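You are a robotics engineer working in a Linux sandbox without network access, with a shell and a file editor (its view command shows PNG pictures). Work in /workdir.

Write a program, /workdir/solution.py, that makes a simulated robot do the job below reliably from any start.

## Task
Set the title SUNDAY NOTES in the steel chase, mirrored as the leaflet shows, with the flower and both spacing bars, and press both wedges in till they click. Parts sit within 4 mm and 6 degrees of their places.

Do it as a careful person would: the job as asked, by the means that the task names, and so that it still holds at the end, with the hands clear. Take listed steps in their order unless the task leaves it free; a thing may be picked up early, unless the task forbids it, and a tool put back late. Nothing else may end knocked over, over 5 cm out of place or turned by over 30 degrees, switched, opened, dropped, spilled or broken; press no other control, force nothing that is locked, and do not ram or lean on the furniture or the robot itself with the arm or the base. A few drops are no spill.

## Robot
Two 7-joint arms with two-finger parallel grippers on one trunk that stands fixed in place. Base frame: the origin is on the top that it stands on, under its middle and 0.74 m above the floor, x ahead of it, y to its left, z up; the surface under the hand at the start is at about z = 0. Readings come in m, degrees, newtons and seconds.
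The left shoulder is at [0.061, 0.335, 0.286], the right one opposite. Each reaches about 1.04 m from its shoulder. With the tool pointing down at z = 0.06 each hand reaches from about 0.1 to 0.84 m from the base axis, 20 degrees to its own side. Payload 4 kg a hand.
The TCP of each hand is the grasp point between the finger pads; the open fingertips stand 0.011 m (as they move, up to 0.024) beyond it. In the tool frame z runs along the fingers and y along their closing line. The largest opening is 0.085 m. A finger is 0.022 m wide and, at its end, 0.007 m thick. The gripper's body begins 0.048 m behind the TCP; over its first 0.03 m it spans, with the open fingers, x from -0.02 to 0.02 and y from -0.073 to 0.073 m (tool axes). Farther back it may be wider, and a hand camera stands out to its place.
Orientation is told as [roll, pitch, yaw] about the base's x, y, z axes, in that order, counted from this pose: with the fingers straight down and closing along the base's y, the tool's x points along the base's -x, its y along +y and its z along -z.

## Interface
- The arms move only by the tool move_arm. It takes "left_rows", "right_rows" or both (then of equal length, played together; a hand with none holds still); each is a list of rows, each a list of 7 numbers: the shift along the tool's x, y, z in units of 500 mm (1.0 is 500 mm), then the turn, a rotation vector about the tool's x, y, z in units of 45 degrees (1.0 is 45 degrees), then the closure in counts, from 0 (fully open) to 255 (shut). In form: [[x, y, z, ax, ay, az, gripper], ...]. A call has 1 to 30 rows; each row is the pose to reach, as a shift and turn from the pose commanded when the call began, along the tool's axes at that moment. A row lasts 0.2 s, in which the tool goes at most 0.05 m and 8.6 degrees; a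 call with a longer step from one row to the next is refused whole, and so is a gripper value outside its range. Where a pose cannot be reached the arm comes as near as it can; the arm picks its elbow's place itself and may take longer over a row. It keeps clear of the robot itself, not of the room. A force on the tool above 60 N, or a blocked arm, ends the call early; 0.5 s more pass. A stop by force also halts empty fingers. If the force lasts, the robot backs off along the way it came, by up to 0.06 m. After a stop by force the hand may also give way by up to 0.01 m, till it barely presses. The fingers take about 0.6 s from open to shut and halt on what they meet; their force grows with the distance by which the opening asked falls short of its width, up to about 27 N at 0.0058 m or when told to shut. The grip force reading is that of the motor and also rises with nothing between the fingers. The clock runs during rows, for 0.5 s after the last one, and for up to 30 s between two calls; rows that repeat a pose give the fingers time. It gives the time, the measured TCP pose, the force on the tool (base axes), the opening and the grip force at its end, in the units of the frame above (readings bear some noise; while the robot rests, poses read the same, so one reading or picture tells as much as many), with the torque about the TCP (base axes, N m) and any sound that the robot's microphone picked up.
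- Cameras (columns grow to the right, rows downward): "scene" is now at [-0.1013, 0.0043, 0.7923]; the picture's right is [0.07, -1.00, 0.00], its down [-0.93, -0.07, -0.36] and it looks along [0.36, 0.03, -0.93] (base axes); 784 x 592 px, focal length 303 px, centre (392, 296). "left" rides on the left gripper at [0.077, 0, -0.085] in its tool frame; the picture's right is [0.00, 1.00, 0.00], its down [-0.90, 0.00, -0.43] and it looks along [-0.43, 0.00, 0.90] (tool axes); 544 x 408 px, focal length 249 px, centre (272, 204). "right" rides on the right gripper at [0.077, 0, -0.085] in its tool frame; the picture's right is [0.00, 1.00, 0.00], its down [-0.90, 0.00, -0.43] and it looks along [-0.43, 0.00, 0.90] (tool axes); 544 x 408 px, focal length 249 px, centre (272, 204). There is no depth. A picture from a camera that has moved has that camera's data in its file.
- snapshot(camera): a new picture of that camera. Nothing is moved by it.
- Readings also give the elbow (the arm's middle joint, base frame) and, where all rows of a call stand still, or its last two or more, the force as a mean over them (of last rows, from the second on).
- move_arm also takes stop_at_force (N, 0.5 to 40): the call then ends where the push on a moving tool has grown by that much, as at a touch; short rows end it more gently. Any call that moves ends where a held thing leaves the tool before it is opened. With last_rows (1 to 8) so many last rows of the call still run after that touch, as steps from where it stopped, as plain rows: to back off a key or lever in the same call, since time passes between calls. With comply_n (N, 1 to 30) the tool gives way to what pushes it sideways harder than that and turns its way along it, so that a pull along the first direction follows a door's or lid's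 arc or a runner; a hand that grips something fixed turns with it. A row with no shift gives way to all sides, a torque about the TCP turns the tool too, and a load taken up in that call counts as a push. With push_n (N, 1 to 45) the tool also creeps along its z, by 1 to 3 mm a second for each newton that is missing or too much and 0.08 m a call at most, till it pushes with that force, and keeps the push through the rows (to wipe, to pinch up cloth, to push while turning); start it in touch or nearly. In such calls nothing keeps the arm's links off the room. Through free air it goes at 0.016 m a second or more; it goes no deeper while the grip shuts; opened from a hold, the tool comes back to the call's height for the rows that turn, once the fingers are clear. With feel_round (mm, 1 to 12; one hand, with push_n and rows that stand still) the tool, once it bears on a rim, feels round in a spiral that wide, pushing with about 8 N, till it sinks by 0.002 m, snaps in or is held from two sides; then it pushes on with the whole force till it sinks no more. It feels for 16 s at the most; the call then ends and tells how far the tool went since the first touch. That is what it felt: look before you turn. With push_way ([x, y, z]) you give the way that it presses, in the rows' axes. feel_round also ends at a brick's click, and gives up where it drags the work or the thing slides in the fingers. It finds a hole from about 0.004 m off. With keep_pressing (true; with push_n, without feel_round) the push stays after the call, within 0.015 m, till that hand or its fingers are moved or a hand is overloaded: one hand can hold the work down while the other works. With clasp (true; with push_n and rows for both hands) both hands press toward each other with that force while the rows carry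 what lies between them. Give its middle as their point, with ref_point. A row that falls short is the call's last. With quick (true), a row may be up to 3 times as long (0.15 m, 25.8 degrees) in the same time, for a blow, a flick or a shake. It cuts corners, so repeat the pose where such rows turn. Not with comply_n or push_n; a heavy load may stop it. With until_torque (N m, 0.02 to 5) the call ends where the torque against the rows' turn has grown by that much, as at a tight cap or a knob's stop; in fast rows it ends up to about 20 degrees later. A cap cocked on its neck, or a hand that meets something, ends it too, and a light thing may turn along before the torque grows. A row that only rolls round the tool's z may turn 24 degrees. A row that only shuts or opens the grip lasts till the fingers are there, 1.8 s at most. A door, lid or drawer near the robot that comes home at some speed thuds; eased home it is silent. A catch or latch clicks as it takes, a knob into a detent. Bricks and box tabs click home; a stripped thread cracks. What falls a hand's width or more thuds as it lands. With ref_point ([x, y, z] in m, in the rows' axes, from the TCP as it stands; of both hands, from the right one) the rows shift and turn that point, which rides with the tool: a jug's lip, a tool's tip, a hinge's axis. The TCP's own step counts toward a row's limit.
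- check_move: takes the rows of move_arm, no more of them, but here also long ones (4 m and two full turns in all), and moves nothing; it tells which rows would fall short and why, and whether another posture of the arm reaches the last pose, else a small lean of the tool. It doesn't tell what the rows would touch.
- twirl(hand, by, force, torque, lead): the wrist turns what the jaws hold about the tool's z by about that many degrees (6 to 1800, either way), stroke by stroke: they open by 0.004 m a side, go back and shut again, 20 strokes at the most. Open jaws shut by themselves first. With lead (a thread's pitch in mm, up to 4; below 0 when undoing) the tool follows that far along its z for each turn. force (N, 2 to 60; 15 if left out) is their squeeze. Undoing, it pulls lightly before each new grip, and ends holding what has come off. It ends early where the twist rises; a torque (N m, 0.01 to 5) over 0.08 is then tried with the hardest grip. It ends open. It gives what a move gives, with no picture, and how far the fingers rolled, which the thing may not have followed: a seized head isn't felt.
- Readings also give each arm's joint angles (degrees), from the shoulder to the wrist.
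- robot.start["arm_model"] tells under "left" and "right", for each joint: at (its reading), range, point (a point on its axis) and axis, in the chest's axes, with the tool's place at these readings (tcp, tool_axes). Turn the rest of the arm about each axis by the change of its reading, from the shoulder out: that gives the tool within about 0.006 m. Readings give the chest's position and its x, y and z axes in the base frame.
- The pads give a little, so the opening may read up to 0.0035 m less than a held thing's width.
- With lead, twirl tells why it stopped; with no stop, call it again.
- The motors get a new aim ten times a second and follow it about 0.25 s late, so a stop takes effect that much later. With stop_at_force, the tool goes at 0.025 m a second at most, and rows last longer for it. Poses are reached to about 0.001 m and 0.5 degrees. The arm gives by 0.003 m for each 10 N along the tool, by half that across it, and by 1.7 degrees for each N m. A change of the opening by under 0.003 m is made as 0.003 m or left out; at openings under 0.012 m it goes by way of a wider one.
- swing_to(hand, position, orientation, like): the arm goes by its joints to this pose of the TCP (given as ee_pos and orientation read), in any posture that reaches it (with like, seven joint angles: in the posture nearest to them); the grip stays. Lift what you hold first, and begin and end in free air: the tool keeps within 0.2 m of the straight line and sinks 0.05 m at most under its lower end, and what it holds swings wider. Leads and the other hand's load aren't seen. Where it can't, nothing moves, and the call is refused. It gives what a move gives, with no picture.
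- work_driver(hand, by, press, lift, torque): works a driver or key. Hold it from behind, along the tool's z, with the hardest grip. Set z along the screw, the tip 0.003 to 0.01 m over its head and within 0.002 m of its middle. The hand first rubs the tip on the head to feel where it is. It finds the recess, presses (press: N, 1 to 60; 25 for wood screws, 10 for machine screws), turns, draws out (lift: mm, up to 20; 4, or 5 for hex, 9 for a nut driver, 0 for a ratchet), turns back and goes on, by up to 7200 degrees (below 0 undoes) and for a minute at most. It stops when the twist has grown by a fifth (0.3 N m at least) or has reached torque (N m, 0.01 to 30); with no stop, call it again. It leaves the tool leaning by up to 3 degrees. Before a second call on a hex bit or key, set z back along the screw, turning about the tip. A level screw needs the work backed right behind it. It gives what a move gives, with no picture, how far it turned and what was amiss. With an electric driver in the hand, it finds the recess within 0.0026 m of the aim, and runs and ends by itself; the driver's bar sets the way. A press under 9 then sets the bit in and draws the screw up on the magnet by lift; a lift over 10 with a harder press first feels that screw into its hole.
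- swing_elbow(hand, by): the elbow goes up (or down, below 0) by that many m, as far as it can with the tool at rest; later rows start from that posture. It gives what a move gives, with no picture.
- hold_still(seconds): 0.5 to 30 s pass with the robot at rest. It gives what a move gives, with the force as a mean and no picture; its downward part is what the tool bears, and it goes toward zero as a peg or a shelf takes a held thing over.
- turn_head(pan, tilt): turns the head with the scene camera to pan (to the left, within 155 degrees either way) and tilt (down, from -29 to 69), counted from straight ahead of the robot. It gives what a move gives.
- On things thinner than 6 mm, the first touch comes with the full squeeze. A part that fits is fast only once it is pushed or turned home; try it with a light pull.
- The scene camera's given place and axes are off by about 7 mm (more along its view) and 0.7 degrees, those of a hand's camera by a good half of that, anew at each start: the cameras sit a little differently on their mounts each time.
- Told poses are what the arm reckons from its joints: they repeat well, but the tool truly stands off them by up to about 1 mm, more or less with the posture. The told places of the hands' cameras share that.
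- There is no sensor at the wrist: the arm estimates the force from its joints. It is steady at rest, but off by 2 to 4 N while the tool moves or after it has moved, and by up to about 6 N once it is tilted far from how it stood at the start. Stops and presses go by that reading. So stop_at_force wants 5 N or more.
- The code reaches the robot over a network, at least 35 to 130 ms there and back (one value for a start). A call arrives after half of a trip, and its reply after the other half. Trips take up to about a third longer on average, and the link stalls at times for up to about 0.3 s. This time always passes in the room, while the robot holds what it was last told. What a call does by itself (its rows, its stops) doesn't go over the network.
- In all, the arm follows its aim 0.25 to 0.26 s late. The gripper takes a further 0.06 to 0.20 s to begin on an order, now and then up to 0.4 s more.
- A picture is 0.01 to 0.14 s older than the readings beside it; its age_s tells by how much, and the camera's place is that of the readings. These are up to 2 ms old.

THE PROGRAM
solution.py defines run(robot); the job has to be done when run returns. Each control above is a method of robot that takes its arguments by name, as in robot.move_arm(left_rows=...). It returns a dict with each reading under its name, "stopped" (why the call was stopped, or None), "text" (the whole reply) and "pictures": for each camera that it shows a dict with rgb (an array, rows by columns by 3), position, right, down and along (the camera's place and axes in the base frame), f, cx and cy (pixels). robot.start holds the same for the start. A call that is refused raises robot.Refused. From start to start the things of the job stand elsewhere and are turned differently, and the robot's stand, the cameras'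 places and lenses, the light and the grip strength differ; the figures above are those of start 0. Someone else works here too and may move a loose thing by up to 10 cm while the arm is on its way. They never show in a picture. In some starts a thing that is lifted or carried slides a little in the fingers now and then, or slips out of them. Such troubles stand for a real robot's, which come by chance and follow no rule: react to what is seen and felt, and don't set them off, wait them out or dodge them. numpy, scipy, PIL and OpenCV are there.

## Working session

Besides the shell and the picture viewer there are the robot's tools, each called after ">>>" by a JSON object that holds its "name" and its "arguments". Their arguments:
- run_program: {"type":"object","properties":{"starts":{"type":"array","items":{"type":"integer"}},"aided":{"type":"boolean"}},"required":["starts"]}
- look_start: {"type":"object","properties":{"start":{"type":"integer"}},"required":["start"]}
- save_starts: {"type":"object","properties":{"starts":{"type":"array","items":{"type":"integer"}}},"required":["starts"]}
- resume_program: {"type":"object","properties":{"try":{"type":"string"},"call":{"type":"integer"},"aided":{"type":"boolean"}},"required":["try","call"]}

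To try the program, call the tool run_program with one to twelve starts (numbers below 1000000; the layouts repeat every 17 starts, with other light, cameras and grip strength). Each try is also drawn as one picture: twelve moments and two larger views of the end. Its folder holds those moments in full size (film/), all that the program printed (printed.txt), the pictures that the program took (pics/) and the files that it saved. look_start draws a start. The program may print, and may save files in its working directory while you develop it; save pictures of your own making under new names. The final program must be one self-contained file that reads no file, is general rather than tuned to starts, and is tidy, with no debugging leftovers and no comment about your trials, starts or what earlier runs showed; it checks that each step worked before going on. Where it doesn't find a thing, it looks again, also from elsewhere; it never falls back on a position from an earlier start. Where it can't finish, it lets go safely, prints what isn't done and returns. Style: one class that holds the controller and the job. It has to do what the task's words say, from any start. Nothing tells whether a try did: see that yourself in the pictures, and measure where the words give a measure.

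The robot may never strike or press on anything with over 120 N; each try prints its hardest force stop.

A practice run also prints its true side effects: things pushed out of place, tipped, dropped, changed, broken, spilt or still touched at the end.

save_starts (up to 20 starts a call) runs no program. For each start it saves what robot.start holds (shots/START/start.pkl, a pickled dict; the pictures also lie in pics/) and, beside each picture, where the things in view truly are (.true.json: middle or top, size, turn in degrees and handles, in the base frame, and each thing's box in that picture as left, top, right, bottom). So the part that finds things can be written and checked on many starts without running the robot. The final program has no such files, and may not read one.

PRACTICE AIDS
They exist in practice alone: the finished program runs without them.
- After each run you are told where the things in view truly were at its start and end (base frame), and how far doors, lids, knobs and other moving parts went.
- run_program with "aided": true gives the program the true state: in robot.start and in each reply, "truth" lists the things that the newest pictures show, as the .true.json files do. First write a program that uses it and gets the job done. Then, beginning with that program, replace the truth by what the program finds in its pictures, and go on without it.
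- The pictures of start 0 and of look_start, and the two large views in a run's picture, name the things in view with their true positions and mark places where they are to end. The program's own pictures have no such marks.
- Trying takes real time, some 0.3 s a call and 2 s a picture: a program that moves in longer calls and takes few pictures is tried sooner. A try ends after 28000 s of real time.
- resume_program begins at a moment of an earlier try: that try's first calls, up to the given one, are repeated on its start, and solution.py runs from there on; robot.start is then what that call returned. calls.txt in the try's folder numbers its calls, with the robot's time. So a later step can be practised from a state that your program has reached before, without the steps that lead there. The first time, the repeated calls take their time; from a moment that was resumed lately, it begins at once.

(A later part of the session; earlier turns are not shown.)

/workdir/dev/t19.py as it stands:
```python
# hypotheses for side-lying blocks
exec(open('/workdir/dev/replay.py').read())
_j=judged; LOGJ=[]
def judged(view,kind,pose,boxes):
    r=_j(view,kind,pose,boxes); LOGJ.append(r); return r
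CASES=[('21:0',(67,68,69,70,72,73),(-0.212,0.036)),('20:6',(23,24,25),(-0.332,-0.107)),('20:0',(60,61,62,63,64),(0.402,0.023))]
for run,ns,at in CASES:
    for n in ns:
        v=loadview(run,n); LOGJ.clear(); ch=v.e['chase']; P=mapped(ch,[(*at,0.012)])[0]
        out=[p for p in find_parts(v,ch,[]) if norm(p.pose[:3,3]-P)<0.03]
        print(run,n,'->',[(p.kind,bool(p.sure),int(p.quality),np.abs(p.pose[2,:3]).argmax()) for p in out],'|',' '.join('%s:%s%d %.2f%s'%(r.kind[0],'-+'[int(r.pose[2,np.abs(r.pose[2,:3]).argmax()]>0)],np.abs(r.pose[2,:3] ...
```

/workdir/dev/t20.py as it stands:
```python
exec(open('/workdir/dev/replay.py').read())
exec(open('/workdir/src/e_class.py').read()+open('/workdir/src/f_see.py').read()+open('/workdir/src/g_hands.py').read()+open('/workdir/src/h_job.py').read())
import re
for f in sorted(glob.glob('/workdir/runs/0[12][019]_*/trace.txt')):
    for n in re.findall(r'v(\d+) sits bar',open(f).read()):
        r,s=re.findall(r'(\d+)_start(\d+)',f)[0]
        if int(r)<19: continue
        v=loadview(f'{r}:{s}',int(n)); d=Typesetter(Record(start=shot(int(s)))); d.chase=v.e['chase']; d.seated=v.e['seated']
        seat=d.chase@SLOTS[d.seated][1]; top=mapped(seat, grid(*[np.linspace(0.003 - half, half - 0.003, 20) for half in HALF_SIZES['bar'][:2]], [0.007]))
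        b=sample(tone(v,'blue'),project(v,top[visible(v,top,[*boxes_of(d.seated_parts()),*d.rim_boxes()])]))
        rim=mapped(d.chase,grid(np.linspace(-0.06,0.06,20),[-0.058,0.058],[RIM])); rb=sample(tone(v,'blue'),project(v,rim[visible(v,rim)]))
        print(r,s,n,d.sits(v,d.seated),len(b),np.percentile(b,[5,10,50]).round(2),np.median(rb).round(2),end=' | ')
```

```bash
cd /workdir && (python dev/t19.py; python dev/t20.py) 2>&1 | tail -40; nproc; cat dev/mockall.sh; cat dev/sum.sh
```

```text
21:0 67 -> [] | 
21:0 68 -> [('block', True, 1658, np.int64(0))] | T:+2 0.61 *:+2 0.53 A:+2 0.62 A:+2 0.58 E:+2 0.51 b:-0 1.05 b:-2 -0.55 b:+1 -0.44 b:+1 -0.02 b:-2 1.10 b:-0 -1.01 b:-0 -1.67 b:-0 1.95f b:-1 -0.05 b:-1 -0.52 b:-0 -0.58 b:-0 -1.72
21:0 69 -> [('block', True, 1524, np.int64(0))] | *:+2 0.66 *:+2 0.56 *:+2 0.56 S:+2 0.76 A:+2 0.63 b:-0 1.11 b:-2 0.81 b:-0 0.09 b:+1 -0.85 b:+1 -0.49 b:-2 -1.02 b:-2 -0.62 b:-0 -1.31 b:-0 1.87f b:-0 -0.09 b:-1 -0.28 b:-1 -0.82 b:-0 -1.44
21:0 70 -> [('block', True, 1514, np.int64(0))] | T:+2 0.68 Y:+2 0.63 T:+2 0.67 Y:+2 0.62 *:+2 0.58 b:-0 0.85f b:-2 0.93f b:+1 0.61 b:+1 0.25 b:-0 -0.94 b:-0 -1.10 b:-2 -1.09 b:-2 -0.79 b:-0 1.11f b:-1 0.99 b:-1 -0.17 b:-0 -1.33 b:-0 -1.02
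21:0 72 -> [('block', True, 1587, np.int64(0))] | *:+2 0.53 Y:+2 0.56 A:+2 0.58 T:+2 0.56 *:+2 0.50 b:-0 1.32f b:+1 1.46f b:+1 0.64 b:-0 0.90 b:-2 0.72 b:-2 0.78 b:+1 -0.10 b:-0 1.56f b:-1 1.08 b:-1 0.73 b:-0 1.05 b:-1 0.73
21:0 73 -> [('block', True, 1768, np.int64(0))] | *:+2 0.57 T:+2 0.67 A:+2 0.65 A:+2 0.63 Y:+2 0.60 b:-0 1.11 b:-2 1.11f b:+1 1.44 b:+1 0.59 b:-0 0.27 b:-2 1.16f b:-0 -0.44 b:-0 1.56f b:-1 0.66 b:-1 0.95 b:-0 0.69 b:-0 -0.41
20:6 23 -> [('block', True, 1322, np.int64(0))] | T:+2 0.64 T:+2 0.60 Y:+2 0.57 A:+2 0.56 *:+2 0.55 b:-0 1.29f b:-2 1.10f b:+1 0.51 b:+1 -0.14 b:-0 -0.92 b:-2 -0.64 b:-2 -1.17 b:-0 1.33f b:-1 -0.19 b:-1 0.07 b:-0 -1.57
20:6 24 -> [('block', True, 1677, np.int64(0))] | T:+2 0.69 *:+2 0.58 A:+2 0.65 Y:+2 0.60 Y:+2 0.68 b:-0 0.79 b:-2 1.01 b:+1 0.82 b:+1 0.46 b:+1 -0.29 b:-0 0.20 b:-2 0.32 b:-0 1.72f b:-1 0.56 b:-1 0.29 b:-1 -1.06 b:-0 0.12
20:6 25 -> [('block', True, 2377, np.int64(0))] | T:+2 0.66 Y:+2 0.65 A:+2 0.61 A:+2 0.67 Y:+2 0.60 b:-0 0.86 b:-2 0.94f b:+1 1.05f b:+1 -0.17 b:-0 0.25 b:+1 -0.44 b:-2 0.05 b:-0 1.81f b:-1 1.62 b:-1 0.50 b:-0 0.56 b:-1 -1.67
20:0 60 -> [('block', False, 648, np.int64(2))] | *:+2 0.81 *:+2 0.76 *:+2 0.80 S:+2 0.83 A:+2 0.78 b:-0 1.26 b:-2 1.54 b:-2 1.48 b:-0 0.78 b:-2 0.22 b:-0 0.30 b:+1 1.19 b:+1 0.65 b:-0 0.89 b:-0 -1.13 b:-0 0.66 b:-1 0.34 b:-1 1.19
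20:0 61 -> [('block', False, 429, np.int64(2))] | b:-0 1.15 b:-2 1.08 b:-0 1.37 b:-2 1.80 b:-0 1.15 b:-2 1.59 b:+1 -1.15 b:+1 -0.46 b:-0 -1.16 b:-0 1.64 b:-0 -1.72 b:-1 -0.35 b:-1 -0.40
20:0 62 -> [('block', True, 2367, np.int64(0))] | Y:+2 0.65 A:+2 0.63 T:+2 0.59 A:+2 0.59 Y:+2 0.56 b:-0 0.84f b:-2 1.21f b:+1 0.50 b:+1 -1.01 b:+1 -0.43 b:-2 -0.34 b:-0 -0.67 b:-0 1.95f b:-1 0.78 b:-1 -0.98 b:-1 -0.71 b:-0 -0.52
20:0 63 -> [('block', True, 1053, np.int64(0))] | *:+2 0.71 *:+2 0.64 *:+2 0.68 S:+2 0.74 A:+2 0.71 b:-0 1.03 b:-2 0.93 b:-0 0.38 b:+1 0.18 b:+1 0.33 b:-2 0.53 b:-2 -0.96 b:-0 -0.85 b:-0 1.59f b:-0 1.04 b:-1 0.30 b:-1 0.15 b:-0 -1.02
20:0 64 -> [('block', True, 2095, np.int64(0))] | *:+2 0.59 A:+2 0.67 Y:+2 0.64 A:+2 0.62 Y:+2 0.52 b:-0 1.06 b:-2 1.06f b:+1 0.24 b:+1 0.59 b:-0 -0.42 b:-2 -0.57 b:-0 -0.79 b:-2 -0.70 b:-0 2.06f b:-1 1.02 b:-1 0.12 b:-0 -0.35 b:-0 -0.90
019 2 41 True 340 [0.87 0.88 0.91] 0.3 | 019 2 77 True 340 [0.81 0.82 0.85] 0.34 | 019 4 38 True 340 [0.84 0.85 0.9 ] 0.31 | 019 4 78 True 380 [0.86 0.87 0.92] 0.33 | 019 5 42 True 300 [0.92 0.93 0.96] 0.3 | 019 5 78 True 400 [0.85 0.86 0.9 ] 0.33 | 020 0 36 True 400 [0.84 0.84 0.88] 0.31 | 020 0 104 True 300 [0.99 1.   1.03] 0.25 | 020 1 34 True 300 [0.92 0.93 0.98] 0.29 | 020 1 70 True 300 [0.93 0.94 1.  ] 0.28 | 020 7 43 True 400 [0.85 0.86 0.89] 0.31 | 020 7 74 True 400 [0.8  0.82 0.89] 0.33 | 020 8 41 True 300 [0.87 0.88 0.9 ] 0.29 | 020 8 86 True 280 [0.88 0.89 0.97] 0.22 | 021 0 50 True 300 [0.94 0.94 0.97] 0.29 | 021 0 87 True 280 [0.9  0.92 0.99] 0.29 | 021 3 42 True 300 [0.91 0.92 0.99] 0.3 | 021 3 80 True 300 [0.88 0.89 0.97] 0.28 | 021 6 76 True 400 [0.81 0.85 0.9 ] 0.31 | 021 6 105 True 400 [0.89 0.9  0.92] 0.26 | 021 7 45 True 300 [0.94 0.95 1.02] 0.3 | 021 7 82 True 400 [0.81 0.82 0.87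] 0.21 | 2
#!/bin/bash
printf '%s\n' "$@" | OMP_NUM_THREADS=1 OPENBLAS_NUM_THREADS=1 xargs -P 2 -I{} sh -c 'timeout ${T:-200} python /workdir/dev/mock2.py {} || echo start {} TIMEOUT'
#!/bin/bash
# compact story of a run: dev/sum.sh runs/NNN_startS [all]
for r in "$@"; do echo "== $r"; grep -E 'TROUBLE|short:|LOADED|taken False|False \[|Error|!' $r/trace.txt | grep -v "heard': 'snap" | sed 's/RuntimeError: //; s/; the comm.*\[/ [/; s/stopped in row [0-9]* //' | cut -c1-${W:-170} | head -${N:-12}; done
```

```bash
cd /workdir && timeout 560 dev/mockall.sh 0 1 2 3 4 5 6 7 8 9 10 11 12 13 14 15 16 2>&1 | cut -c1-200 | tail -40
```

```text
start 1 seated 16 sim 500 s, 384 calls, 80 pics, cpu 24 s 2 hands; aside 3 swings 6 loaded 0 trouble 0 
start 0 seated 16 sim 556 s, 421 calls, 88 pics, cpu 31 s 2 hands; aside 5 swings 6 loaded 0 trouble 0 
start 3 seated 16 sim 542 s, 408 calls, 84 pics, cpu 29 s 2 hands; aside 4 swings 7 loaded 0 trouble 0 {'N': 1}
start 2 seated 16 sim 711 s, 495 calls, 95 pics, cpu 39 s 2 hands; aside 7 swings 19 loaded 0 trouble 0 {'S': 1}
start 4 seated 16 sim 564 s, 433 calls, 90 pics, cpu 36 s 2 hands; aside 7 swings 5 loaded 0 trouble 0 
start 5 seated 16 sim 646 s, 464 calls, 90 pics, cpu 38 s 2 hands; aside 7 swings 12 loaded 0 trouble 0 
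start 6 seated 16 sim 626 s, 458 calls, 92 pics, cpu 36 s 2 hands; aside 6 swings 10 loaded 0 trouble 0 {'A': 1}
start 7 seated 16 sim 601 s, 444 calls, 90 pics, cpu 32 s 2 hands; aside 6 swings 9 loaded 0 trouble 0 
start 9 seated 16 sim 526 s, 396 calls, 80 pics, cpu 25 s 2 hands; aside 3 swings 8 loaded 0 trouble 0 
start 8 seated 16 sim 580 s, 430 calls, 86 pics, cpu 34 s 2 hands; aside 5 swings 10 loaded 0 trouble 0 
start 11 seated 16 sim 577 s, 426 calls, 85 pics, cpu 34 s 2 hands; aside 5 swings 8 loaded 0 trouble 0 {'E': 1}
start 10 seated 16 sim 573 s, 425 calls, 88 pics, cpu 47 s 2 hands; aside 4 swings 8 loaded 0 trouble 0 
start 12 seated 16 sim 581 s, 420 calls, 83 pics, cpu 31 s 2 hands; aside 4 swings 8 loaded 0 trouble 0 
start 13 seated 16 sim 535 s, 402 calls, 80 pics, cpu 30 s 2 hands; aside 4 swings 9 loaded 0 trouble 0 {'E': 1}
start 14 seated 16 sim 584 s, 440 calls, 86 pics, cpu 35 s 2 hands; aside 7 swings 7 loaded 0 trouble 0 
start 15 seated 16 sim 628 s, 437 calls, 83 pics, cpu 31 s 2 hands; aside 4 swings 13 loaded 0 trouble 0 
start 16 seated 16 sim 546 s, 421 calls, 85 pics, cpu 28 s 2 hands; aside 5 swings 8 loaded 0 trouble 0 {'S': 1}
```

>>> {"name": "run_program", "arguments": {"starts": [9,10,11,12,13,14,15,16], "aided": true}}

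```text
start 9: the program ran to its end; ended at 598 s after 365 calls; force stops 0; side effects: none; picture: runs/022_start9/film.png
truly, at the start (base frame, m): letter s block middle [0.238, -0.361, 0.017], turned 5.0 degrees; letter u block middle [0.305, -0.041, 0.016], turned 49.0 degrees; letter n block middle [0.229, -0.189, 0.012], turned -111.0 degrees; letter d block middle [0.196, 0.051, 0.012], turned -126.0 degrees; letter a block middle [0.297, 0.156, 0.017], turned 99.0 degrees; letter y block middle [0.445, -0.19, 0.012], turned 90.0 degrees; spacing bar middle [0.239, 0.366, 0.007], turned -167.0 degrees; letter n block middle [0.476, 0.257, 0.012], turned -86.0 degrees; letter o block middle [0.496, -0.052, 0.012], turned 13.0 degrees; letter t block middle [0.408, -0.09, 0.012], turned -4.0 degrees; letter e block middle [0.44, -0.031, 0.012], turned -126.0 degrees; letter s block middle [0.176, -0.106, 0.012], turned -13.0 degrees; flower block middle [0.497, -0.231, 0.012], turned -59.0 degrees; spacing bar middle [0.539, -0.33, 0.007], turned 135.0 degrees; locking wedge middle [0.114, 0.0, 0.009], turned 26.0 degrees; locking wedge middle [0.452, 0.078, 0.009], turned 179.0 degrees
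truly, at the end (base frame, m): letter s block middle [0.238, -0.361, 0.017], turned 5.0 degrees; letter u block middle [0.339, -0.097, 0.016], turned -90.0 degrees; letter n block middle [0.34, -0.073, 0.016], turned -90.0 degrees; letter d block middle [0.339, -0.048, 0.016], turned -90.0 degrees; letter a block middle [0.328, 0.014, 0.016], turned 87.0 degrees; letter y block middle [0.445, -0.19, 0.012], turned 90.0 degrees; spacing bar middle [0.239, 0.366, 0.007], turned -167.0 degrees; letter n block middle [0.476, 0.257, 0.012], turned -86.0 degrees; letter o block middle [0.496, -0.052, 0.012], turned 13.0 degrees; letter t block middle [0.408, -0.09, 0.012], turned -4.0 degrees; letter e block middle [0.44, -0.031, 0.012], turned -126.0 degrees; letter s block middle [0.339, -0.118, 0.016], turned 90.0 degrees; flower block middle [0.497, -0.231, 0.012], turned -59.0 degrees; spacing bar middle [0.539, -0.33, 0.007], turned 135.0 degrees; locking wedge middle [0.114, 0.0, 0.009], turned 26.0 degrees; locking wedge middle [0.452, 0.078, 0.009], turned 179.0 degrees
Trouble: stopped in row 11 (left hand): the held thing left the tool; the commanded pose is now the measured one
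Trouble: the A is nowhere to be seen
Trouble: the A is nowhere to be seen
Not set: A, Y, spacing bar, N, O, T, E, S, flower, spacing bar, wedge, wedge
truth of 4 worst mm/yaw/tilt [2.4 0.2 0. ] clicks 0
seated 4 time  598 pictures 85 cpu 73

start 10: the program ran to its end; ended at 660 s after 489 calls; force stops 0; side effects: none; picture: runs/022_start10/film.png
truly, at the start (base frame, m): letter s block middle [0.149, -0.142, 0.012], turned -26.0 degrees; letter u block middle [0.118, 0.257, 0.012], turned 32.0 degrees; letter n block middle [0.174, 0.077, 0.012], turned -8.0 degrees; letter d block middle [0.476, 0.138, 0.012], turned 57.0 degrees; letter a block middle [0.39, 0.379, 0.016], turned 138.0 degrees; letter y block middle [0.432, -0.136, 0.012], turned -82.0 degrees; spacing bar middle [0.416, 0.245, 0.007], turned -87.0 degrees; letter n block middle [0.423, 0.102, 0.012], turned 173.0 degrees; letter o block middle [0.293, -0.335, 0.017], turned -89.0 degrees; letter t block middle [0.5, -0.138, 0.012], turned -66.0 degrees; letter e block middle [0.32, 0.357, 0.017], turned 127.0 degrees; letter s block middle [0.354, -0.118, 0.012], turned 36.0 degrees; flower block middle [0.173, -0.015, 0.012], turned 84.0 degrees; spacing bar middle [0.521, -0.267, 0.007], turned 140.0 degrees; locking wedge middle [0.519, 0.277, 0.009], turned -144.0 degrees; locking wedge middle [0.444, 0.019, 0.009], turned -18.0 degrees
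truly, at the end (base frame, m): letter s block middle [0.29, 0.022, 0.016], turned -90.0 degrees; letter u block middle [0.34, -0.047, 0.016], turned -90.0 degrees; letter n block middle [0.34, -0.023, 0.016], turned -90.0 degrees; letter d block middle [0.34, 0.001, 0.016], turned -90.0 degrees; letter a block middle [0.34, 0.023, 0.016], turned -90.0 degrees; letter y block middle [0.34, 0.046, 0.016], turned -90.0 degrees; spacing bar middle [0.315, 0.0, 0.011], turned 90.0 degrees; letter n block middle [0.289, -0.065, 0.016], turned -90.0 degrees; letter o block middle [0.289, -0.041, 0.016], turned -90.0 degrees; letter t block middle [0.289, -0.018, 0.016], turned -90.0 degrees; letter e block middle [0.289, 0.003, 0.016], turned -90.0 degrees; letter s block middle [0.34, -0.068, 0.016], turned 90.0 degrees; flower block middle [0.29, 0.045, 0.016], turned 90.0 degrees; spacing bar middle [0.264, 0.0, 0.011], turned 90.0 degrees; locking wedge middle [0.289, 0.068, 0.021], turned -91.0 degrees; locking wedge middle [0.339, 0.068, 0.021], turned -90.0 degrees
The title is set, and both wedges have clicked.
truth of 16 worst mm/yaw/tilt [2.7 0.7 0. ] clicks 2
seated 16 time  660 pictures 86 cpu 45

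start 11: the program ran to its end; ended at 756 s after 524 calls; force stops 0; side effects: none; picture: runs/022_start11/film.png
truly, at the start (base frame, m): letter s block middle [0.479, -0.058, 0.012], turned 136.0 degrees; letter u block middle [0.083, 0.205, 0.012], turned -23.0 degrees; letter n block middle [0.026, -0.162, 0.012], turned -42.0 degrees; letter d block middle [0.306, 0.424, 0.017], turned 113.0 degrees; letter a block middle [0.213, 0.38, 0.017], turned 5.0 degrees; letter y block middle [0.189, -0.034, 0.017], turned 87.0 degrees; spacing bar middle [0.26, 0.291, 0.007], turned 178.0 degrees; letter n block middle [0.403, 0.503, 0.012], turned -47.0 degrees; letter o block middle [0.139, 0.025, 0.012], turned 28.0 degrees; letter t block middle [0.24, 0.11, 0.016], turned 167.0 degrees; letter s block middle [0.119, 0.141, 0.012], turned 104.0 degrees; flower block middle [0.403, -0.026, 0.012], turned 2.0 degrees; spacing bar middle [0.33, -0.304, 0.007], turned -9.0 degrees; locking wedge middle [0.385, -0.166, 0.009], turned 31.0 degrees; locking wedge middle [0.076, 0.089, 0.009], turned 9.0 degrees; type board middle [0.255, 0.425, 0.003], turned -90.0 degrees
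truly, at the end (base frame, m): letter s block middle [0.29, 0.082, 0.016], turned 90.0 degrees; letter u block middle [0.29, 0.103, 0.016], turned -90.0 degrees; letter n block middle [0.24, 0.086, 0.016], turned -90.0 degrees; letter d block middle [0.29, 0.15, 0.016], turned -90.0 degrees; letter a block middle [0.29, 0.173, 0.016], turned -90.0 degrees; letter y block middle [0.29, 0.196, 0.016], turned -90.0 degrees; spacing bar middle [0.265, 0.15, 0.011], turned -90.0 degrees; letter n block middle [0.29, 0.127, 0.016], turned -90.0 degrees; letter o block middle [0.24, 0.11, 0.016], turned 90.0 degrees; letter t block middle [0.24, 0.132, 0.016], turned -90.0 degrees; letter e block middle [0.24, 0.154, 0.016], turned -90.0 degrees; letter s block middle [0.24, 0.173, 0.016], turned 90.0 degrees; flower block middle [0.24, 0.196, 0.016], turned 90.0 degrees; spacing bar middle [0.214, 0.15, 0.011], turned 90.0 degrees; locking wedge middle [0.239, 0.218, 0.021], turned 90.0 degrees; locking wedge middle [0.289, 0.218, 0.021], turned -90.0 degrees
The title is set, and both wedges have clicked.
truth of 16 worst mm/yaw/tilt [1.5 0.2 0. ] clicks 2
seated 16 time  756 pictures 92 cpu 50

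start 12: the program ran to its end; ended at 758 s after 542 calls; force stops 0; side effects: none; picture: runs/022_start12/film.png
truly, at the start (base frame, m): letter s block middle [0.582, -0.215, 0.012], turned 176.0 degrees; letter u block middle [0.405, 0.13, 0.012], turned 110.0 degrees; letter n block middle [0.182, -0.341, 0.012], turned -177.0 degrees; letter d block middle [0.188, 0.056, 0.012], turned 139.0 degrees; letter a block middle [0.453, 0.297, 0.012], turned 167.0 degrees; letter y block middle [0.133, -0.221, 0.012], turned 165.0 degrees; spacing bar middle [0.317, 0.495, 0.007], turned -59.0 degrees; letter n block middle [0.273, 0.255, 0.017], turned 66.0 degrees; letter o block middle [0.302, -0.402, 0.012], turned -174.0 degrees; letter t block middle [0.194, -0.039, 0.012], turned -37.0 degrees; letter e block middle [0.316, 0.105, 0.016], turned 131.0 degrees; letter s block middle [0.46, 0.196, 0.012], turned -153.0 degrees; flower block middle [0.381, -0.178, 0.017], turned 136.0 degrees; spacing bar middle [0.423, -0.024, 0.007], turned 123.0 degrees; locking wedge middle [0.485, 0.086, 0.009], turned -171.0 degrees; locking wedge middle [0.349, 0.195, 0.009], turned -176.0 degrees
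truly, at the end (base frame, m): letter s block middle [0.34, -0.018, 0.016], turned -90.0 degrees; letter u block middle [0.34, 0.003, 0.016], turned -90.0 degrees; letter n block middle [0.29, -0.015, 0.016], turned -90.0 degrees; letter d block middle [0.34, 0.05, 0.016], turned -90.0 degrees; letter a block middle [0.34, 0.073, 0.016], turned -90.0 degrees; letter y block middle [0.34, 0.096, 0.016], turned -90.0 degrees; spacing bar middle [0.264, 0.05, 0.011], turned -90.0 degrees; letter n block middle [0.34, 0.027, 0.016], turned -90.0 degrees; letter o block middle [0.29, 0.009, 0.016], turned -90.0 degrees; letter t block middle [0.29, 0.032, 0.016], turned -90.0 degrees; letter e block middle [0.29, 0.053, 0.016], turned -90.0 degrees; letter s block middle [0.289, 0.072, 0.016], turned -90.0 degrees; flower block middle [0.289, 0.095, 0.016], turned -90.0 degrees; spacing bar middle [0.315, 0.05, 0.011], turned 90.0 degrees; locking wedge middle [0.339, 0.118, 0.021], turned -90.0 degrees; locking wedge middle [0.289, 0.118, 0.021], turned -90.0 degrees
Trouble: stopped in row 13 (right hand): the held thing left the tool; the commanded pose is now the measured one
Trouble: stopped in row 13 (left hand): the held thing left the tool; the commanded pose is now the measured one
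The title is set, and both wedges have clicked.
truth of 16 worst mm/yaw/tilt [1.2 0.2 0. ] clicks 2
seated 16 time  758 pictures 97 cpu 64

start 13: the program ran to its end; ended at 661 s after 484 calls; force stops 0; side effects: none; picture: runs/022_start13/film.png
truly, at the start (base frame, m): letter s block middle [0.497, 0.116, 0.012], turned 99.0 degrees; letter u block middle [0.136, 0.181, 0.012], turned 37.0 degrees; letter n block middle [0.198, 0.178, 0.012], turned 81.0 degrees; letter d block middle [0.454, 0.279, 0.012], turned -62.0 degrees; letter a block middle [0.408, 0.21, 0.012], turned 75.0 degrees; letter y block middle [0.11, 0.04, 0.012], turned -57.0 degrees; spacing bar middle [0.434, 0.414, 0.007], turned -95.0 degrees; letter n block middle [0.226, 0.52, 0.017], turned -110.0 degrees; letter o block middle [0.166, 0.098, 0.012], turned 46.0 degrees; letter t block middle [0.527, -0.125, 0.012], turned -139.0 degrees; letter s block middle [0.512, 0.416, 0.012], turned 120.0 degrees; flower block middle [0.399, -0.296, 0.012], turned -107.0 degrees; spacing bar middle [0.437, -0.115, 0.007], turned -90.0 degrees; locking wedge middle [0.485, 0.193, 0.009], turned -62.0 degrees; locking wedge middle [0.481, 0.0, 0.009], turned -84.0 degrees; type board middle [0.305, -0.125, 0.003], turned -90.0 degrees
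truly, at the end (base frame, m): letter s block middle [0.34, 0.082, 0.016], turned 90.0 degrees; letter u block middle [0.34, 0.103, 0.016], turned -90.0 degrees; letter n block middle [0.34, 0.127, 0.016], turned -90.0 degrees; letter d block middle [0.34, 0.15, 0.016], turned -90.0 degrees; letter a block middle [0.34, 0.173, 0.016], turned -90.0 degrees; letter y block middle [0.34, 0.196, 0.016], turned -90.0 degrees; spacing bar middle [0.264, 0.15, 0.011], turned -90.0 degrees; letter n block middle [0.289, 0.086, 0.016], turned -90.0 degrees; letter o block middle [0.289, 0.109, 0.016], turned 90.0 degrees; letter t block middle [0.29, 0.132, 0.016], turned -90.0 degrees; letter e block middle [0.29, 0.153, 0.016], turned -90.0 degrees; letter s block middle [0.29, 0.173, 0.016], turned 90.0 degrees; flower block middle [0.29, 0.195, 0.016], turned 90.0 degrees; spacing bar middle [0.315, 0.15, 0.011], turned -90.0 degrees; locking wedge middle [0.339, 0.218, 0.021], turned -90.0 degrees; locking wedge middle [0.289, 0.218, 0.021], turned -90.0 degrees
Trouble: the bar has shifted in the hand
The title is set, and both wedges have clicked.
truth of 16 worst mm/yaw/tilt [2.2 0.3 0. ] clicks 2
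seated 16 time  661 pictures 85 cpu 45

start 14: the program ran to its end; ended at 1958 s after 1143 calls; force stops 0; side effects: none; picture: runs/022_start14/film.png
truly, at the start (base frame, m): letter s block middle [0.548, -0.07, 0.012], turned -100.0 degrees; letter u block middle [0.687, 0.239, 0.012], turned 116.0 degrees; letter n block middle [0.466, 0.001, 0.012], turned 1.0 degrees; letter d block middle [0.652, -0.064, 0.012], turned -75.0 degrees; letter a block middle [0.617, -0.137, 0.012], turned 26.0 degrees; letter y block middle [0.637, 0.048, 0.016], turned -19.0 degrees; spacing bar middle [0.841, 0.291, 0.007], turned 132.0 degrees; letter n block middle [0.964, -0.136, 0.012], turned -29.0 degrees; letter o block middle [0.533, -0.15, 0.012], turned 26.0 degrees; letter t block middle [0.618, 0.171, 0.012], turned -82.0 degrees; letter e block middle [0.579, 0.042, 0.016], turned 29.0 degrees; letter s block middle [0.819, -0.201, 0.012], turned 68.0 degrees; flower block middle [0.224, 0.219, 0.012], turned 14.0 degrees; spacing bar middle [0.34, -0.103, 0.007], turned 35.0 degrees; locking wedge middle [0.455, -0.081, 0.009], turned -91.0 degrees; locking wedge middle [0.713, -0.026, 0.009], turned 151.0 degrees
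truly, at the end (base frame, m): letter s block middle [0.532, 0.01, 0.016], turned -180.0 degrees; letter u block middle [0.553, 0.01, 0.016], turned -180.0 degrees; letter n block middle [0.577, 0.01, 0.016], turned -180.0 degrees; letter d block middle [0.6, 0.01, 0.016], turned -180.0 degrees; letter a block middle [0.622, 0.01, 0.016], turned -180.0 degrees; letter y block middle [0.646, 0.01, 0.016], turned -180.0 degrees; spacing bar middle [0.6, 0.035, 0.011], turned 0.0 degrees; letter n block middle [0.535, 0.06, 0.016], turned -180.0 degrees; letter o block middle [0.559, 0.06, 0.016], turned -180.0 degrees; letter t block middle [0.582, 0.06, 0.016], turned -180.0 degrees; letter e block middle [0.603, 0.06, 0.016], turned -180.0 degrees; letter s block middle [0.622, 0.06, 0.016], turned 0.0 degrees; flower block middle [0.645, 0.06, 0.016], turned 0.0 degrees; spacing bar middle [0.6, 0.084, 0.013], turned -180.0 degrees; locking wedge middle [0.668, 0.011, 0.021], turned 180.0 degrees; locking wedge middle [0.667, 0.061, 0.022], turned 180.0 degrees
Trouble: stopped in row 18 (right hand): the held thing left the tool; the commanded pose is now the measured one
Trouble: the bar is not in the right hand
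Trouble: the arm fell short
Trouble: the arm fell short
Trouble: the wedge does not sit in its place
Trouble: the wedge is nowhere to be seen
Trouble: the wedge is nowhere to be seen
Not set: wedge
truth of 15 worst mm/yaw/tilt [ 2.6  0.1 90. ] clicks 1
seated 15 time 1958 pictures 220 cpu 399

start 15: the program ran to its end; ended at 683 s after 492 calls; force stops 0; side effects: none; picture: runs/022_start15/film.png
truly, at the start (base frame, m): letter s block middle [0.505, -0.277, 0.012], turned 177.0 degrees; letter u block middle [0.242, 0.219, 0.017], turned 102.0 degrees; letter n block middle [0.334, -0.365, 0.017], turned 107.0 degrees; letter d block middle [0.175, 0.223, 0.017], turned -67.0 degrees; letter a block middle [0.223, 0.141, 0.017], turned 39.0 degrees; letter y block middle [0.415, 0.041, 0.012], turned 104.0 degrees; spacing bar middle [0.413, 0.203, 0.007], turned -93.0 degrees; letter n block middle [0.481, 0.198, 0.012], turned -33.0 degrees; letter o block middle [0.217, -0.35, 0.015], turned 105.0 degrees; letter t block middle [0.288, -0.163, 0.015], turned -175.0 degrees; letter e block middle [0.29, -0.022, 0.016], turned 6.0 degrees; letter s block middle [0.461, -0.121, 0.012], turned -70.0 degrees; flower block middle [0.381, -0.206, 0.014], turned 0.0 degrees; spacing bar middle [0.416, -0.332, 0.007], turned 87.0 degrees; locking wedge middle [0.474, 0.105, 0.009], turned -132.0 degrees; locking wedge middle [0.074, -0.188, 0.009], turned -11.0 degrees
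truly, at the end (base frame, m): letter s block middle [0.29, -0.027, 0.016], turned -90.0 degrees; letter u block middle [0.34, -0.097, 0.016], turned -90.0 degrees; letter n block middle [0.29, -0.114, 0.016], turned -90.0 degrees; letter d block middle [0.34, -0.049, 0.016], turned -90.0 degrees; letter a block middle [0.34, -0.027, 0.016], turned -90.0 degrees; letter y block middle [0.34, -0.003, 0.016], turned -90.0 degrees; spacing bar middle [0.315, -0.05, 0.011], turned 90.0 degrees; letter n block middle [0.34, -0.073, 0.016], turned -90.0 degrees; letter o block middle [0.29, -0.091, 0.016], turned -90.0 degrees; letter t block middle [0.29, -0.068, 0.016], turned -90.0 degrees; letter e block middle [0.29, -0.047, 0.016], turned -90.0 degrees; letter s block middle [0.34, -0.118, 0.016], turned -90.0 degrees; flower block middle [0.29, -0.005, 0.016], turned -90.0 degrees; spacing bar middle [0.264, -0.05, 0.011], turned 90.0 degrees; locking wedge middle [0.339, 0.018, 0.021], turned -90.0 degrees; locking wedge middle [0.289, 0.018, 0.021], turned 90.0 degrees
The title is set, and both wedges have clicked.
truth of 16 worst mm/yaw/tilt [1.3 0.  0. ] clicks 2
seated 16 time  683 pictures 86 cpu 53

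start 16: the program ran to its end; ended at 791 s after 567 calls; force stops 0; side effects: none; picture: runs/022_start16/film.png
truly, at the start (base frame, m): letter s block middle [0.402, -0.26, 0.012], turned -78.0 degrees; letter u block middle [0.373, 0.348, 0.017], turned -49.0 degrees; letter n block middle [0.48, -0.253, 0.012], turned -48.0 degrees; letter d block middle [0.184, 0.243, 0.012], turned -2.0 degrees; letter a block middle [0.155, 0.305, 0.012], turned -126.0 degrees; letter y block middle [0.402, -0.014, 0.012], turned 11.0 degrees; spacing bar middle [0.509, 0.433, 0.007], turned 90.0 degrees; letter n block middle [0.335, 0.511, 0.017], turned -102.0 degrees; letter o block middle [0.462, 0.093, 0.012], turned 14.0 degrees; letter t block middle [0.3, 0.177, 0.016], turned -21.0 degrees; letter e block middle [0.402, 0.149, 0.012], turned -7.0 degrees; flower block middle [0.144, -0.005, 0.017], turned -55.0 degrees; spacing bar middle [0.509, -0.144, 0.007], turned -7.0 degrees; locking wedge middle [0.47, 0.168, 0.009], turned 146.0 degrees; locking wedge middle [0.466, 0.278, 0.009], turned -15.0 degrees; leaflet middle [0.641, 0.149, 0.133], turned -89.0 degrees
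truly, at the end (base frame, m): letter s block middle [0.34, 0.082, 0.016], turned -90.0 degrees; letter u block middle [0.34, 0.104, 0.016], turned -90.0 degrees; letter n block middle [0.29, 0.085, 0.016], turned -90.0 degrees; letter d block middle [0.34, 0.151, 0.016], turned -90.0 degrees; letter a block middle [0.34, 0.174, 0.016], turned -90.0 degrees; letter y block middle [0.34, 0.197, 0.016], turned -90.0 degrees; spacing bar middle [0.315, 0.15, 0.011], turned 90.0 degrees; letter n block middle [0.34, 0.128, 0.016], turned -90.0 degrees; letter o block middle [0.29, 0.109, 0.016], turned 90.0 degrees; letter t block middle [0.29, 0.132, 0.016], turned -90.0 degrees; letter e block middle [0.29, 0.153, 0.016], turned -90.0 degrees; letter s block middle [0.29, 0.173, 0.016], turned 90.0 degrees; flower block middle [0.29, 0.195, 0.016], turned -90.0 degrees; spacing bar middle [0.264, 0.15, 0.011], turned -90.0 degrees; locking wedge middle [0.289, 0.218, 0.021], turned 90.0 degrees; locking wedge middle [0.339, 0.218, 0.021], turned -90.0 degrees
Trouble: stopped in row 15 (right hand): the held thing left the tool; the commanded pose is now the measured one
Trouble: the bar is not in the right hand
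Trouble: stopped in row 13 (right hand): the held thing left the tool; the commanded pose is now the measured one
The title is set, and both wedges have clicked.
truth of 16 worst mm/yaw/tilt [2.  0.4 0. ] clicks 2
seated 16 time  790 pictures 103 cpu 67
```

```bash
cd /workdir && grep -n -A45 'take A' runs/022_start9/trace.txt | cut -c1-200 | head -70; echo; grep -n -A70 'take bar' runs/022_start14/trace.txt | tail -n +60 | cut -c1-220 | head -150
```

```text
47: 160 take A left [-209.3   -7.3   12.9] SET lean 20 cost 1.5
48- 160   v25: wedge wedge *? N Y O T E A S bar? bar?
49- 166   taken True v26 [296.5 155.6  18.3] tilt 5.5 width 32.3
50- 174    ! move_arm stopped in row 11 (left hand): the held thing left the tool; the comma 
51- 174 TROUBLE RuntimeError: stopped in row 11 (left hand): the held thing left the tool; the commanded p ['advance', 'set_part', 'travel', 'sweep_to', 'go']
52- 176 examine A [-30.2  30.9  12.8] 0
53- 179   v27: wedge wedge *? N Y O T E S bar? bar? block?
54- 179 examine block [-63.2  23.9  12. ] 1
55- 183   v28: wedge wedge *? N Y O T E S bar? bar? block? block?
56- 183 examine block [-62.1  23.7  15.5] 2
57- 186   v29: wedge wedge *? N Y O T E S bar? bar? block? block?
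58- 191   v30 chase [ 0.8  0.5 -0. ] -0.04
59- 191 inspect v30 4 -> 4 [] worst mm 0.9 yaw 0.4 share 0.85 match 0.85
60- 191 examine block [ -53.5 -186.2   12.1] 0
61- 198   v31: wedge wedge *? N Y O T E S bar? bar? block?
62- 198 examine * [180.6 191.1  10.5] 0
63- 203   v32: wedge wedge * N Y O T E S bar? bar? block?
64- 210   swing  left 5 s
65- 210   v33: wedge wedge * N Y O T E S bar? bar? block?
66- 218   v34: wedge wedge * N Y O T E S bar? bar? block?
67- 223   v35: wedge wedge * N Y O T E S bar? bar? block?
68- 228   swing  left 5 s
69- 232   v36: wedge wedge * N Y O T E S bar? bar block?
70- 236   swing  right 3 s
71- 241   v37: wedge wedge * N Y O T E S bar? bar block?
72- 244   swing  left 4 s
73- 248   v38: wedge wedge * N Y O T E S bar? bar block?
74- 253   v39: wedge wedge * N Y O T E S bar? bar block?
75- 258   v40: wedge wedge * N Y O T E S bar bar block?
76- 263   v41: wedge wedge * N Y O T E S bar bar block?
77- 267   swing  right 4 s
78- 274   v42: wedge wedge * N Y O T E S bar bar block?
79- 283   v43: wedge wedge * N Y O T E S bar bar block?
80- 290   v44: wedge wedge * N Y O T E S bar bar block?
81- 296   swing  left 6 s
82- 300   v45: wedge wedge * N Y O T E S bar bar block?
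83- 304   v46: wedge wedge * N Y O T E S bar bar block? block?
84- 304 examine block [718.  154.   12.8] 0
85- 309   v47: wedge wedge * N Y O T E S bar bar block?
86- 319   v48: wedge wedge * N Y O T E S bar bar block?
87- 325   swing  right 6 s
88- 330   v49: wedge wedge * N Y O T E S bar bar block?
89- 334   swing  left 5 s
90- 339   v50: wedge wedge * N Y O T E S bar bar block?
91- 347   v51: wedge wedge * N Y O T E S bar bar block?
92- 354   swing  right 6 s

122- 455   v60 load moved [ 0.1  0.1 -0.4] [ 0.1 -0.1  0.1]
123- 455   v60 chase [-0.3  0.4 -0. ] 0.02
124- 465   let go [-1.2  0.1  0.4] [-0.2  0.1 -0. ] force [-1.  -2.3 -0.1]
125- 466   v61 sits S True [-0.7 -0.5 -0.1] [ 0.1 -0.5  0.1] 0.96 0.77
126- 470 take * right [ 377.3 -175.5   10.2] SET lean 0 cost 0.6
127- 470   v62: wedge wedge * bar?
128- 477   taken True v63 [224.2 219.3  12. ] tilt 0.0 width 31.9
129- 484   v64 load moved [ 0.7  0.1 -0.9] [ 0.1  0.2 -0.2]
130- 484   v64 chase [-0.3  0.6 -0.4] 0.06
131- 492   let go [-1.2 -0.1  1.5] [-0.1  0.3  0. ] force [ 0.4 -1.6 -0.6]
132- 493   v65 sits * True [-1.4 -0.3  0.4] [ 0.7 -0.4  0.1] 0.88 0.83
133- 498   v66 chase [-0.3 -0.1 -0.3] -0.09
--
137: 508 take bar right [259.7 148.3   8. ] SET lean 8 cost 1.3
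138- 508   v68: wedge wedge bar
139- 516   taken True v69 [ 339.9 -103.2    8.4] tilt 0.0 width 18.0
140- 520    ! move_arm stopped in row 18 (right hand): the held thing left the tool; the comm 
141- 520 TROUBLE RuntimeError: stopped in row 18 (right hand): the held thing left the tool; the commanded  ['advance', 'set_part', 'travel', 'sweep_to', 'go']
142- 522 examine bar [ 21.8 -51.8   9.4] 0
143- 527   v70: wedge wedge bar?
144- 530   v71 chase [-0.1 -0.2  0.2] 0.10
145- 530 inspect v71 13 -> 13 [] worst mm 1.4 yaw 0.6 share 0.85 match 0.84
146- 530 examine bar [  66.8 -110.8   11.1] 0
147- 534   v72: wedge wedge bar
148: 539 take bar right [  67.  -111.4   10.3] SET lean 12 cost 0.9
149- 539   v73: wedge wedge bar
150- 540   taken False v74 [533.3 156.5  10.6] tilt 1.8 width 34.1
151- 540 examine bar [  67.  -111.4   10.3] 1
152- 545   v75: wedge wedge bar
153: 568 take bar right [  68.2 -111.1    9.8] MOVE lean 1 cost 0.2
154- 568   v76: wedge wedge bar
155- 575   taken True v77 [532.5 156.5   9.3] tilt 0.0 width 13.9
156- 583   put aside [ 210. -105.    9.]
157- 583 examine bar [ 210. -105.    9.] 0
158- 587   v78: wedge wedge bar
159: 611 take bar right [ 210.6 -105.1    9.5] MOVE lean 0 cost 0.2
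160- 611   v79: wedge wedge bar block?
161- 618   taken True v80 [389.8 150.5   8.6] tilt 0.0 width 13.9
162- 627   put aside [ 175. -140.    9.]
163- 627 examine bar [ 175. -140.    9.] 0
164- 631   v81: wedge wedge block? bar
165: 650 take bar right [ 175.3 -140.1    9.6] MOVE lean 0 cost 0.2
166- 650   v82: wedge wedge block? bar
167- 657   taken True v83 [425.4 184.8   9.2] tilt 0.0 width 13.9
168- 665   put aside [ 210. -105.    9.]
169- 665 examine bar [ 210. -105.    9.] 0
170- 669   v84: wedge wedge block? bar
171: 674 take bar right [ 210.5 -105.    10.5] SET lean 10 cost 0.9
172- 674   v85: wedge wedge bar
173- 680 TROUBLE RuntimeError: the bar is not in the right hand ['advance', 'take', 'take', 'check_grip']
174- 683 examine bar [ 212.4 -106.7    9.3] 0
175- 687   v87: wedge wedge bar
176: 692 take bar right [ 209.4 -105.7   10.6] SET lean 10 cost 1.0
177- 692   v88: wedge wedge bar
178- 694   taken False v89 [390.9 150.7  10.8] tilt 0.0 width 34.1
179- 694 examine bar [ 209.4 -105.7   10.6] 1
180- 698   v90: wedge wedge bar block?
181: 704 take bar right [ 209.9 -105.6   10.4] SET lean 10 cost 1.1
182- 704   v91: wedge wedge bar block?
183- 706   taken False v92 [390.5 150.7  10.7] tilt 0.0 width 33.5
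184- 706 examine bar [ 209.9 -105.6   10.4] 2
185- 710   v93: wedge wedge bar block?
186: 731 take bar right [ 210.2 -105.9    9.5] MOVE lean 0 cost 0.2
187- 731   v94: wedge wedge bar block?
188- 738   taken True v95 [390.1 151.    9.3] tilt 0.0 width 13.9
189- 746   put aside [ 175. -140.    9.]
190- 746 examine bar [ 175. -140.    9.] 0
191- 750   v96: wedge wedge block? bar
192: 770 take bar right [ 174.9 -139.7    9.5] MOVE lean 0 cost 0.2
193- 770   v97: wedge wedge block? bar
194- 776   taken True v98 [425.6 184.9   8.7] tilt 0.0 width 13.9
195- 785   put aside [ 210. -105.    9.]
196- 785 examine bar [ 210. -105.    9.] 0
197- 789   v99: wedge wedge block? bar
198- 811   swing  right 3 s
199: 816 take bar left [ 209.7 -105.     9.6] MOVE lean 0 cost 1.0
200- 816   v100: wedge wedge block? bar
201- 822   taken True v101 [391.7 150.2   9.7] tilt 0.0 width 13.9
202- 831   put aside [ 175. -140.    9.]
203- 831 examine bar [ 175. -140.    9.] 0
204- 835   v102: wedge wedge block? bar
205: 856 take bar left [ 175.6 -140.2   10.2] MOVE lean 0 cost 0.2
206- 856   v103: wedge wedge block? bar
207- 863   taken True v104 [424.9 185.    9.2] tilt 0.0 width 13.9
208- 871   put aside [ 105. -140.    9.]
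209- 871 examine bar [ 105. -140.    9.] 0
210- 875   v105: wedge wedge block? bar
211: 896 take bar left [ 105.5 -140.    10. ] MOVE lean 0 cost 0.2
212- 896   v106: wedge wedge block? bar
213- 903   taken True v107 [495.2 184.9   8.8] tilt 0.0 width 13.9
214- 908    ! move_arm stopped in row 4 (left hand): the force on the tool changed by as much 
215- 911   put aside [ 175. -140.    9.]
216- 911 examine bar [ 175. -140.    9.] 0
217- 916   v108: wedge wedge block? bar
218: 945 take bar left [ 175.3 -140.9   10. ] MOVE lean 0 cost 0.8
219- 945   v109: wedge wedge block? bar
220- 952   taken True v110 [423.7 185.6  10.2] tilt 0.0 width 13.9
221- 961   put aside [ 105. -140.    9.]
222- 961 examine bar [ 105. -140.    9.] 0
223- 965   v111: wedge wedge block? bar
224: 986 take bar left [ 104.3 -139.1   10.1] MOVE lean 0 cost 0.4
225- 986   v112: wedge wedge block? bar
226- 993   taken True v113 [495.9 185.2   9.2] tilt 0.0 width 13.9
227-1001   put aside [ 175. -140.    9.]
228-1001 examine bar [ 175. -140.    9.] 0
229-1006   v114: wedge wedge block? bar
230:1027 take bar left [ 175.  -138.9    9.8] MOVE lean 30 cost 1.2
231-1027   v115: wedge wedge block? bar
232-1034   taken True v116 [426.1 185.    8.8] tilt 0.0 width 13.9
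233-1042   put aside [ 210. -105.    9.]
234-1042 examine bar [ 210. -105.    9.] 0
235-1046   v117: wedge wedge block? bar
236:1074 take bar left [ 209.6 -105.    10.2] MOVE lean 0 cost 0.8
237-1074   v118: wedge wedge block? bar
238-1081   taken True v119 [389.9 149.8   8.8] tilt 0.0 width 13.9
239-1090   put aside [ 175. -140.    9.]
240-1090 examine bar [ 175. -140.    9.] 0
241-1094   v120: wedge wedge block? bar
242:1113 take bar left [ 174.8 -138.8    9.7] MOVE lean 30 cost 1.3
243-1113   v121: wedge wedge block? bar
244-1120   taken True v122 [425.  184.7  10. ] tilt 0.0 width 13.9
245-1126    ! move_arm stopped in row 5 (left hand): the force on the tool changed by as much 
246-1129   put aside [ 210. -105.    9.]
247-1129 examine bar [ 210. -105.    9.] 0
248-1133   v123: wedge wedge block? bar
249:1157 take bar left [ 208.9 -103.9    9.9] MOVE lean 30 cost 1.2
250-1157   v124: wedge wedge block? bar
251-1164   taken True v125 [391.9 150.    8.4] tilt 0.0 width 13.9
252-1172   put aside [ 175. -140.    9.]
253-1172 examine bar [ 175. -140.    9.] 0
254-1176   v126: wedge wedge block? bar
255:1197 take bar left [ 174.2 -140.4   10.1] MOVE lean 0 cost 1.2
256-1197   v127: wedge wedge block? bar
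257-1204   taken True v128 [426.6 185.3   9.4] tilt 0.0 width 13.9
258-1212   put aside [ 105. -140.    9.]
259-1212 examine bar [ 105. -140.    9.] 0
260-1216   v129: wedge wedge block? bar
261-1240   swing  left 5 s
262:1246 take bar right [ 104.3 -139.9   10. ] MOVE lean 1 cost 0.9
263-1246   v130: wedge wedge block? bar
264-1252   taken True v131 [494.4 185.1   9.4] tilt 1.0 width 13.9
265-1261   put aside [ 210. -105.    9.]
266-1261 examine bar [ 210. -105.    9.] 0
267-1265   v132: wedge wedge block? bar
268:1271 take bar right [ 209.1 -105.8   10.6] SET lean 10 cost 0.9
269-1271   v133: wedge wedge block? bar
270-1272   taken False v134 [391.2 150.8  10.8] tilt 0.0 width 34.4
271-1272 examine bar [ 209.1 -105.8   10.6] 1
272-1277   v135: wedge wedge bar
273-1282   swing  right 3 s
```

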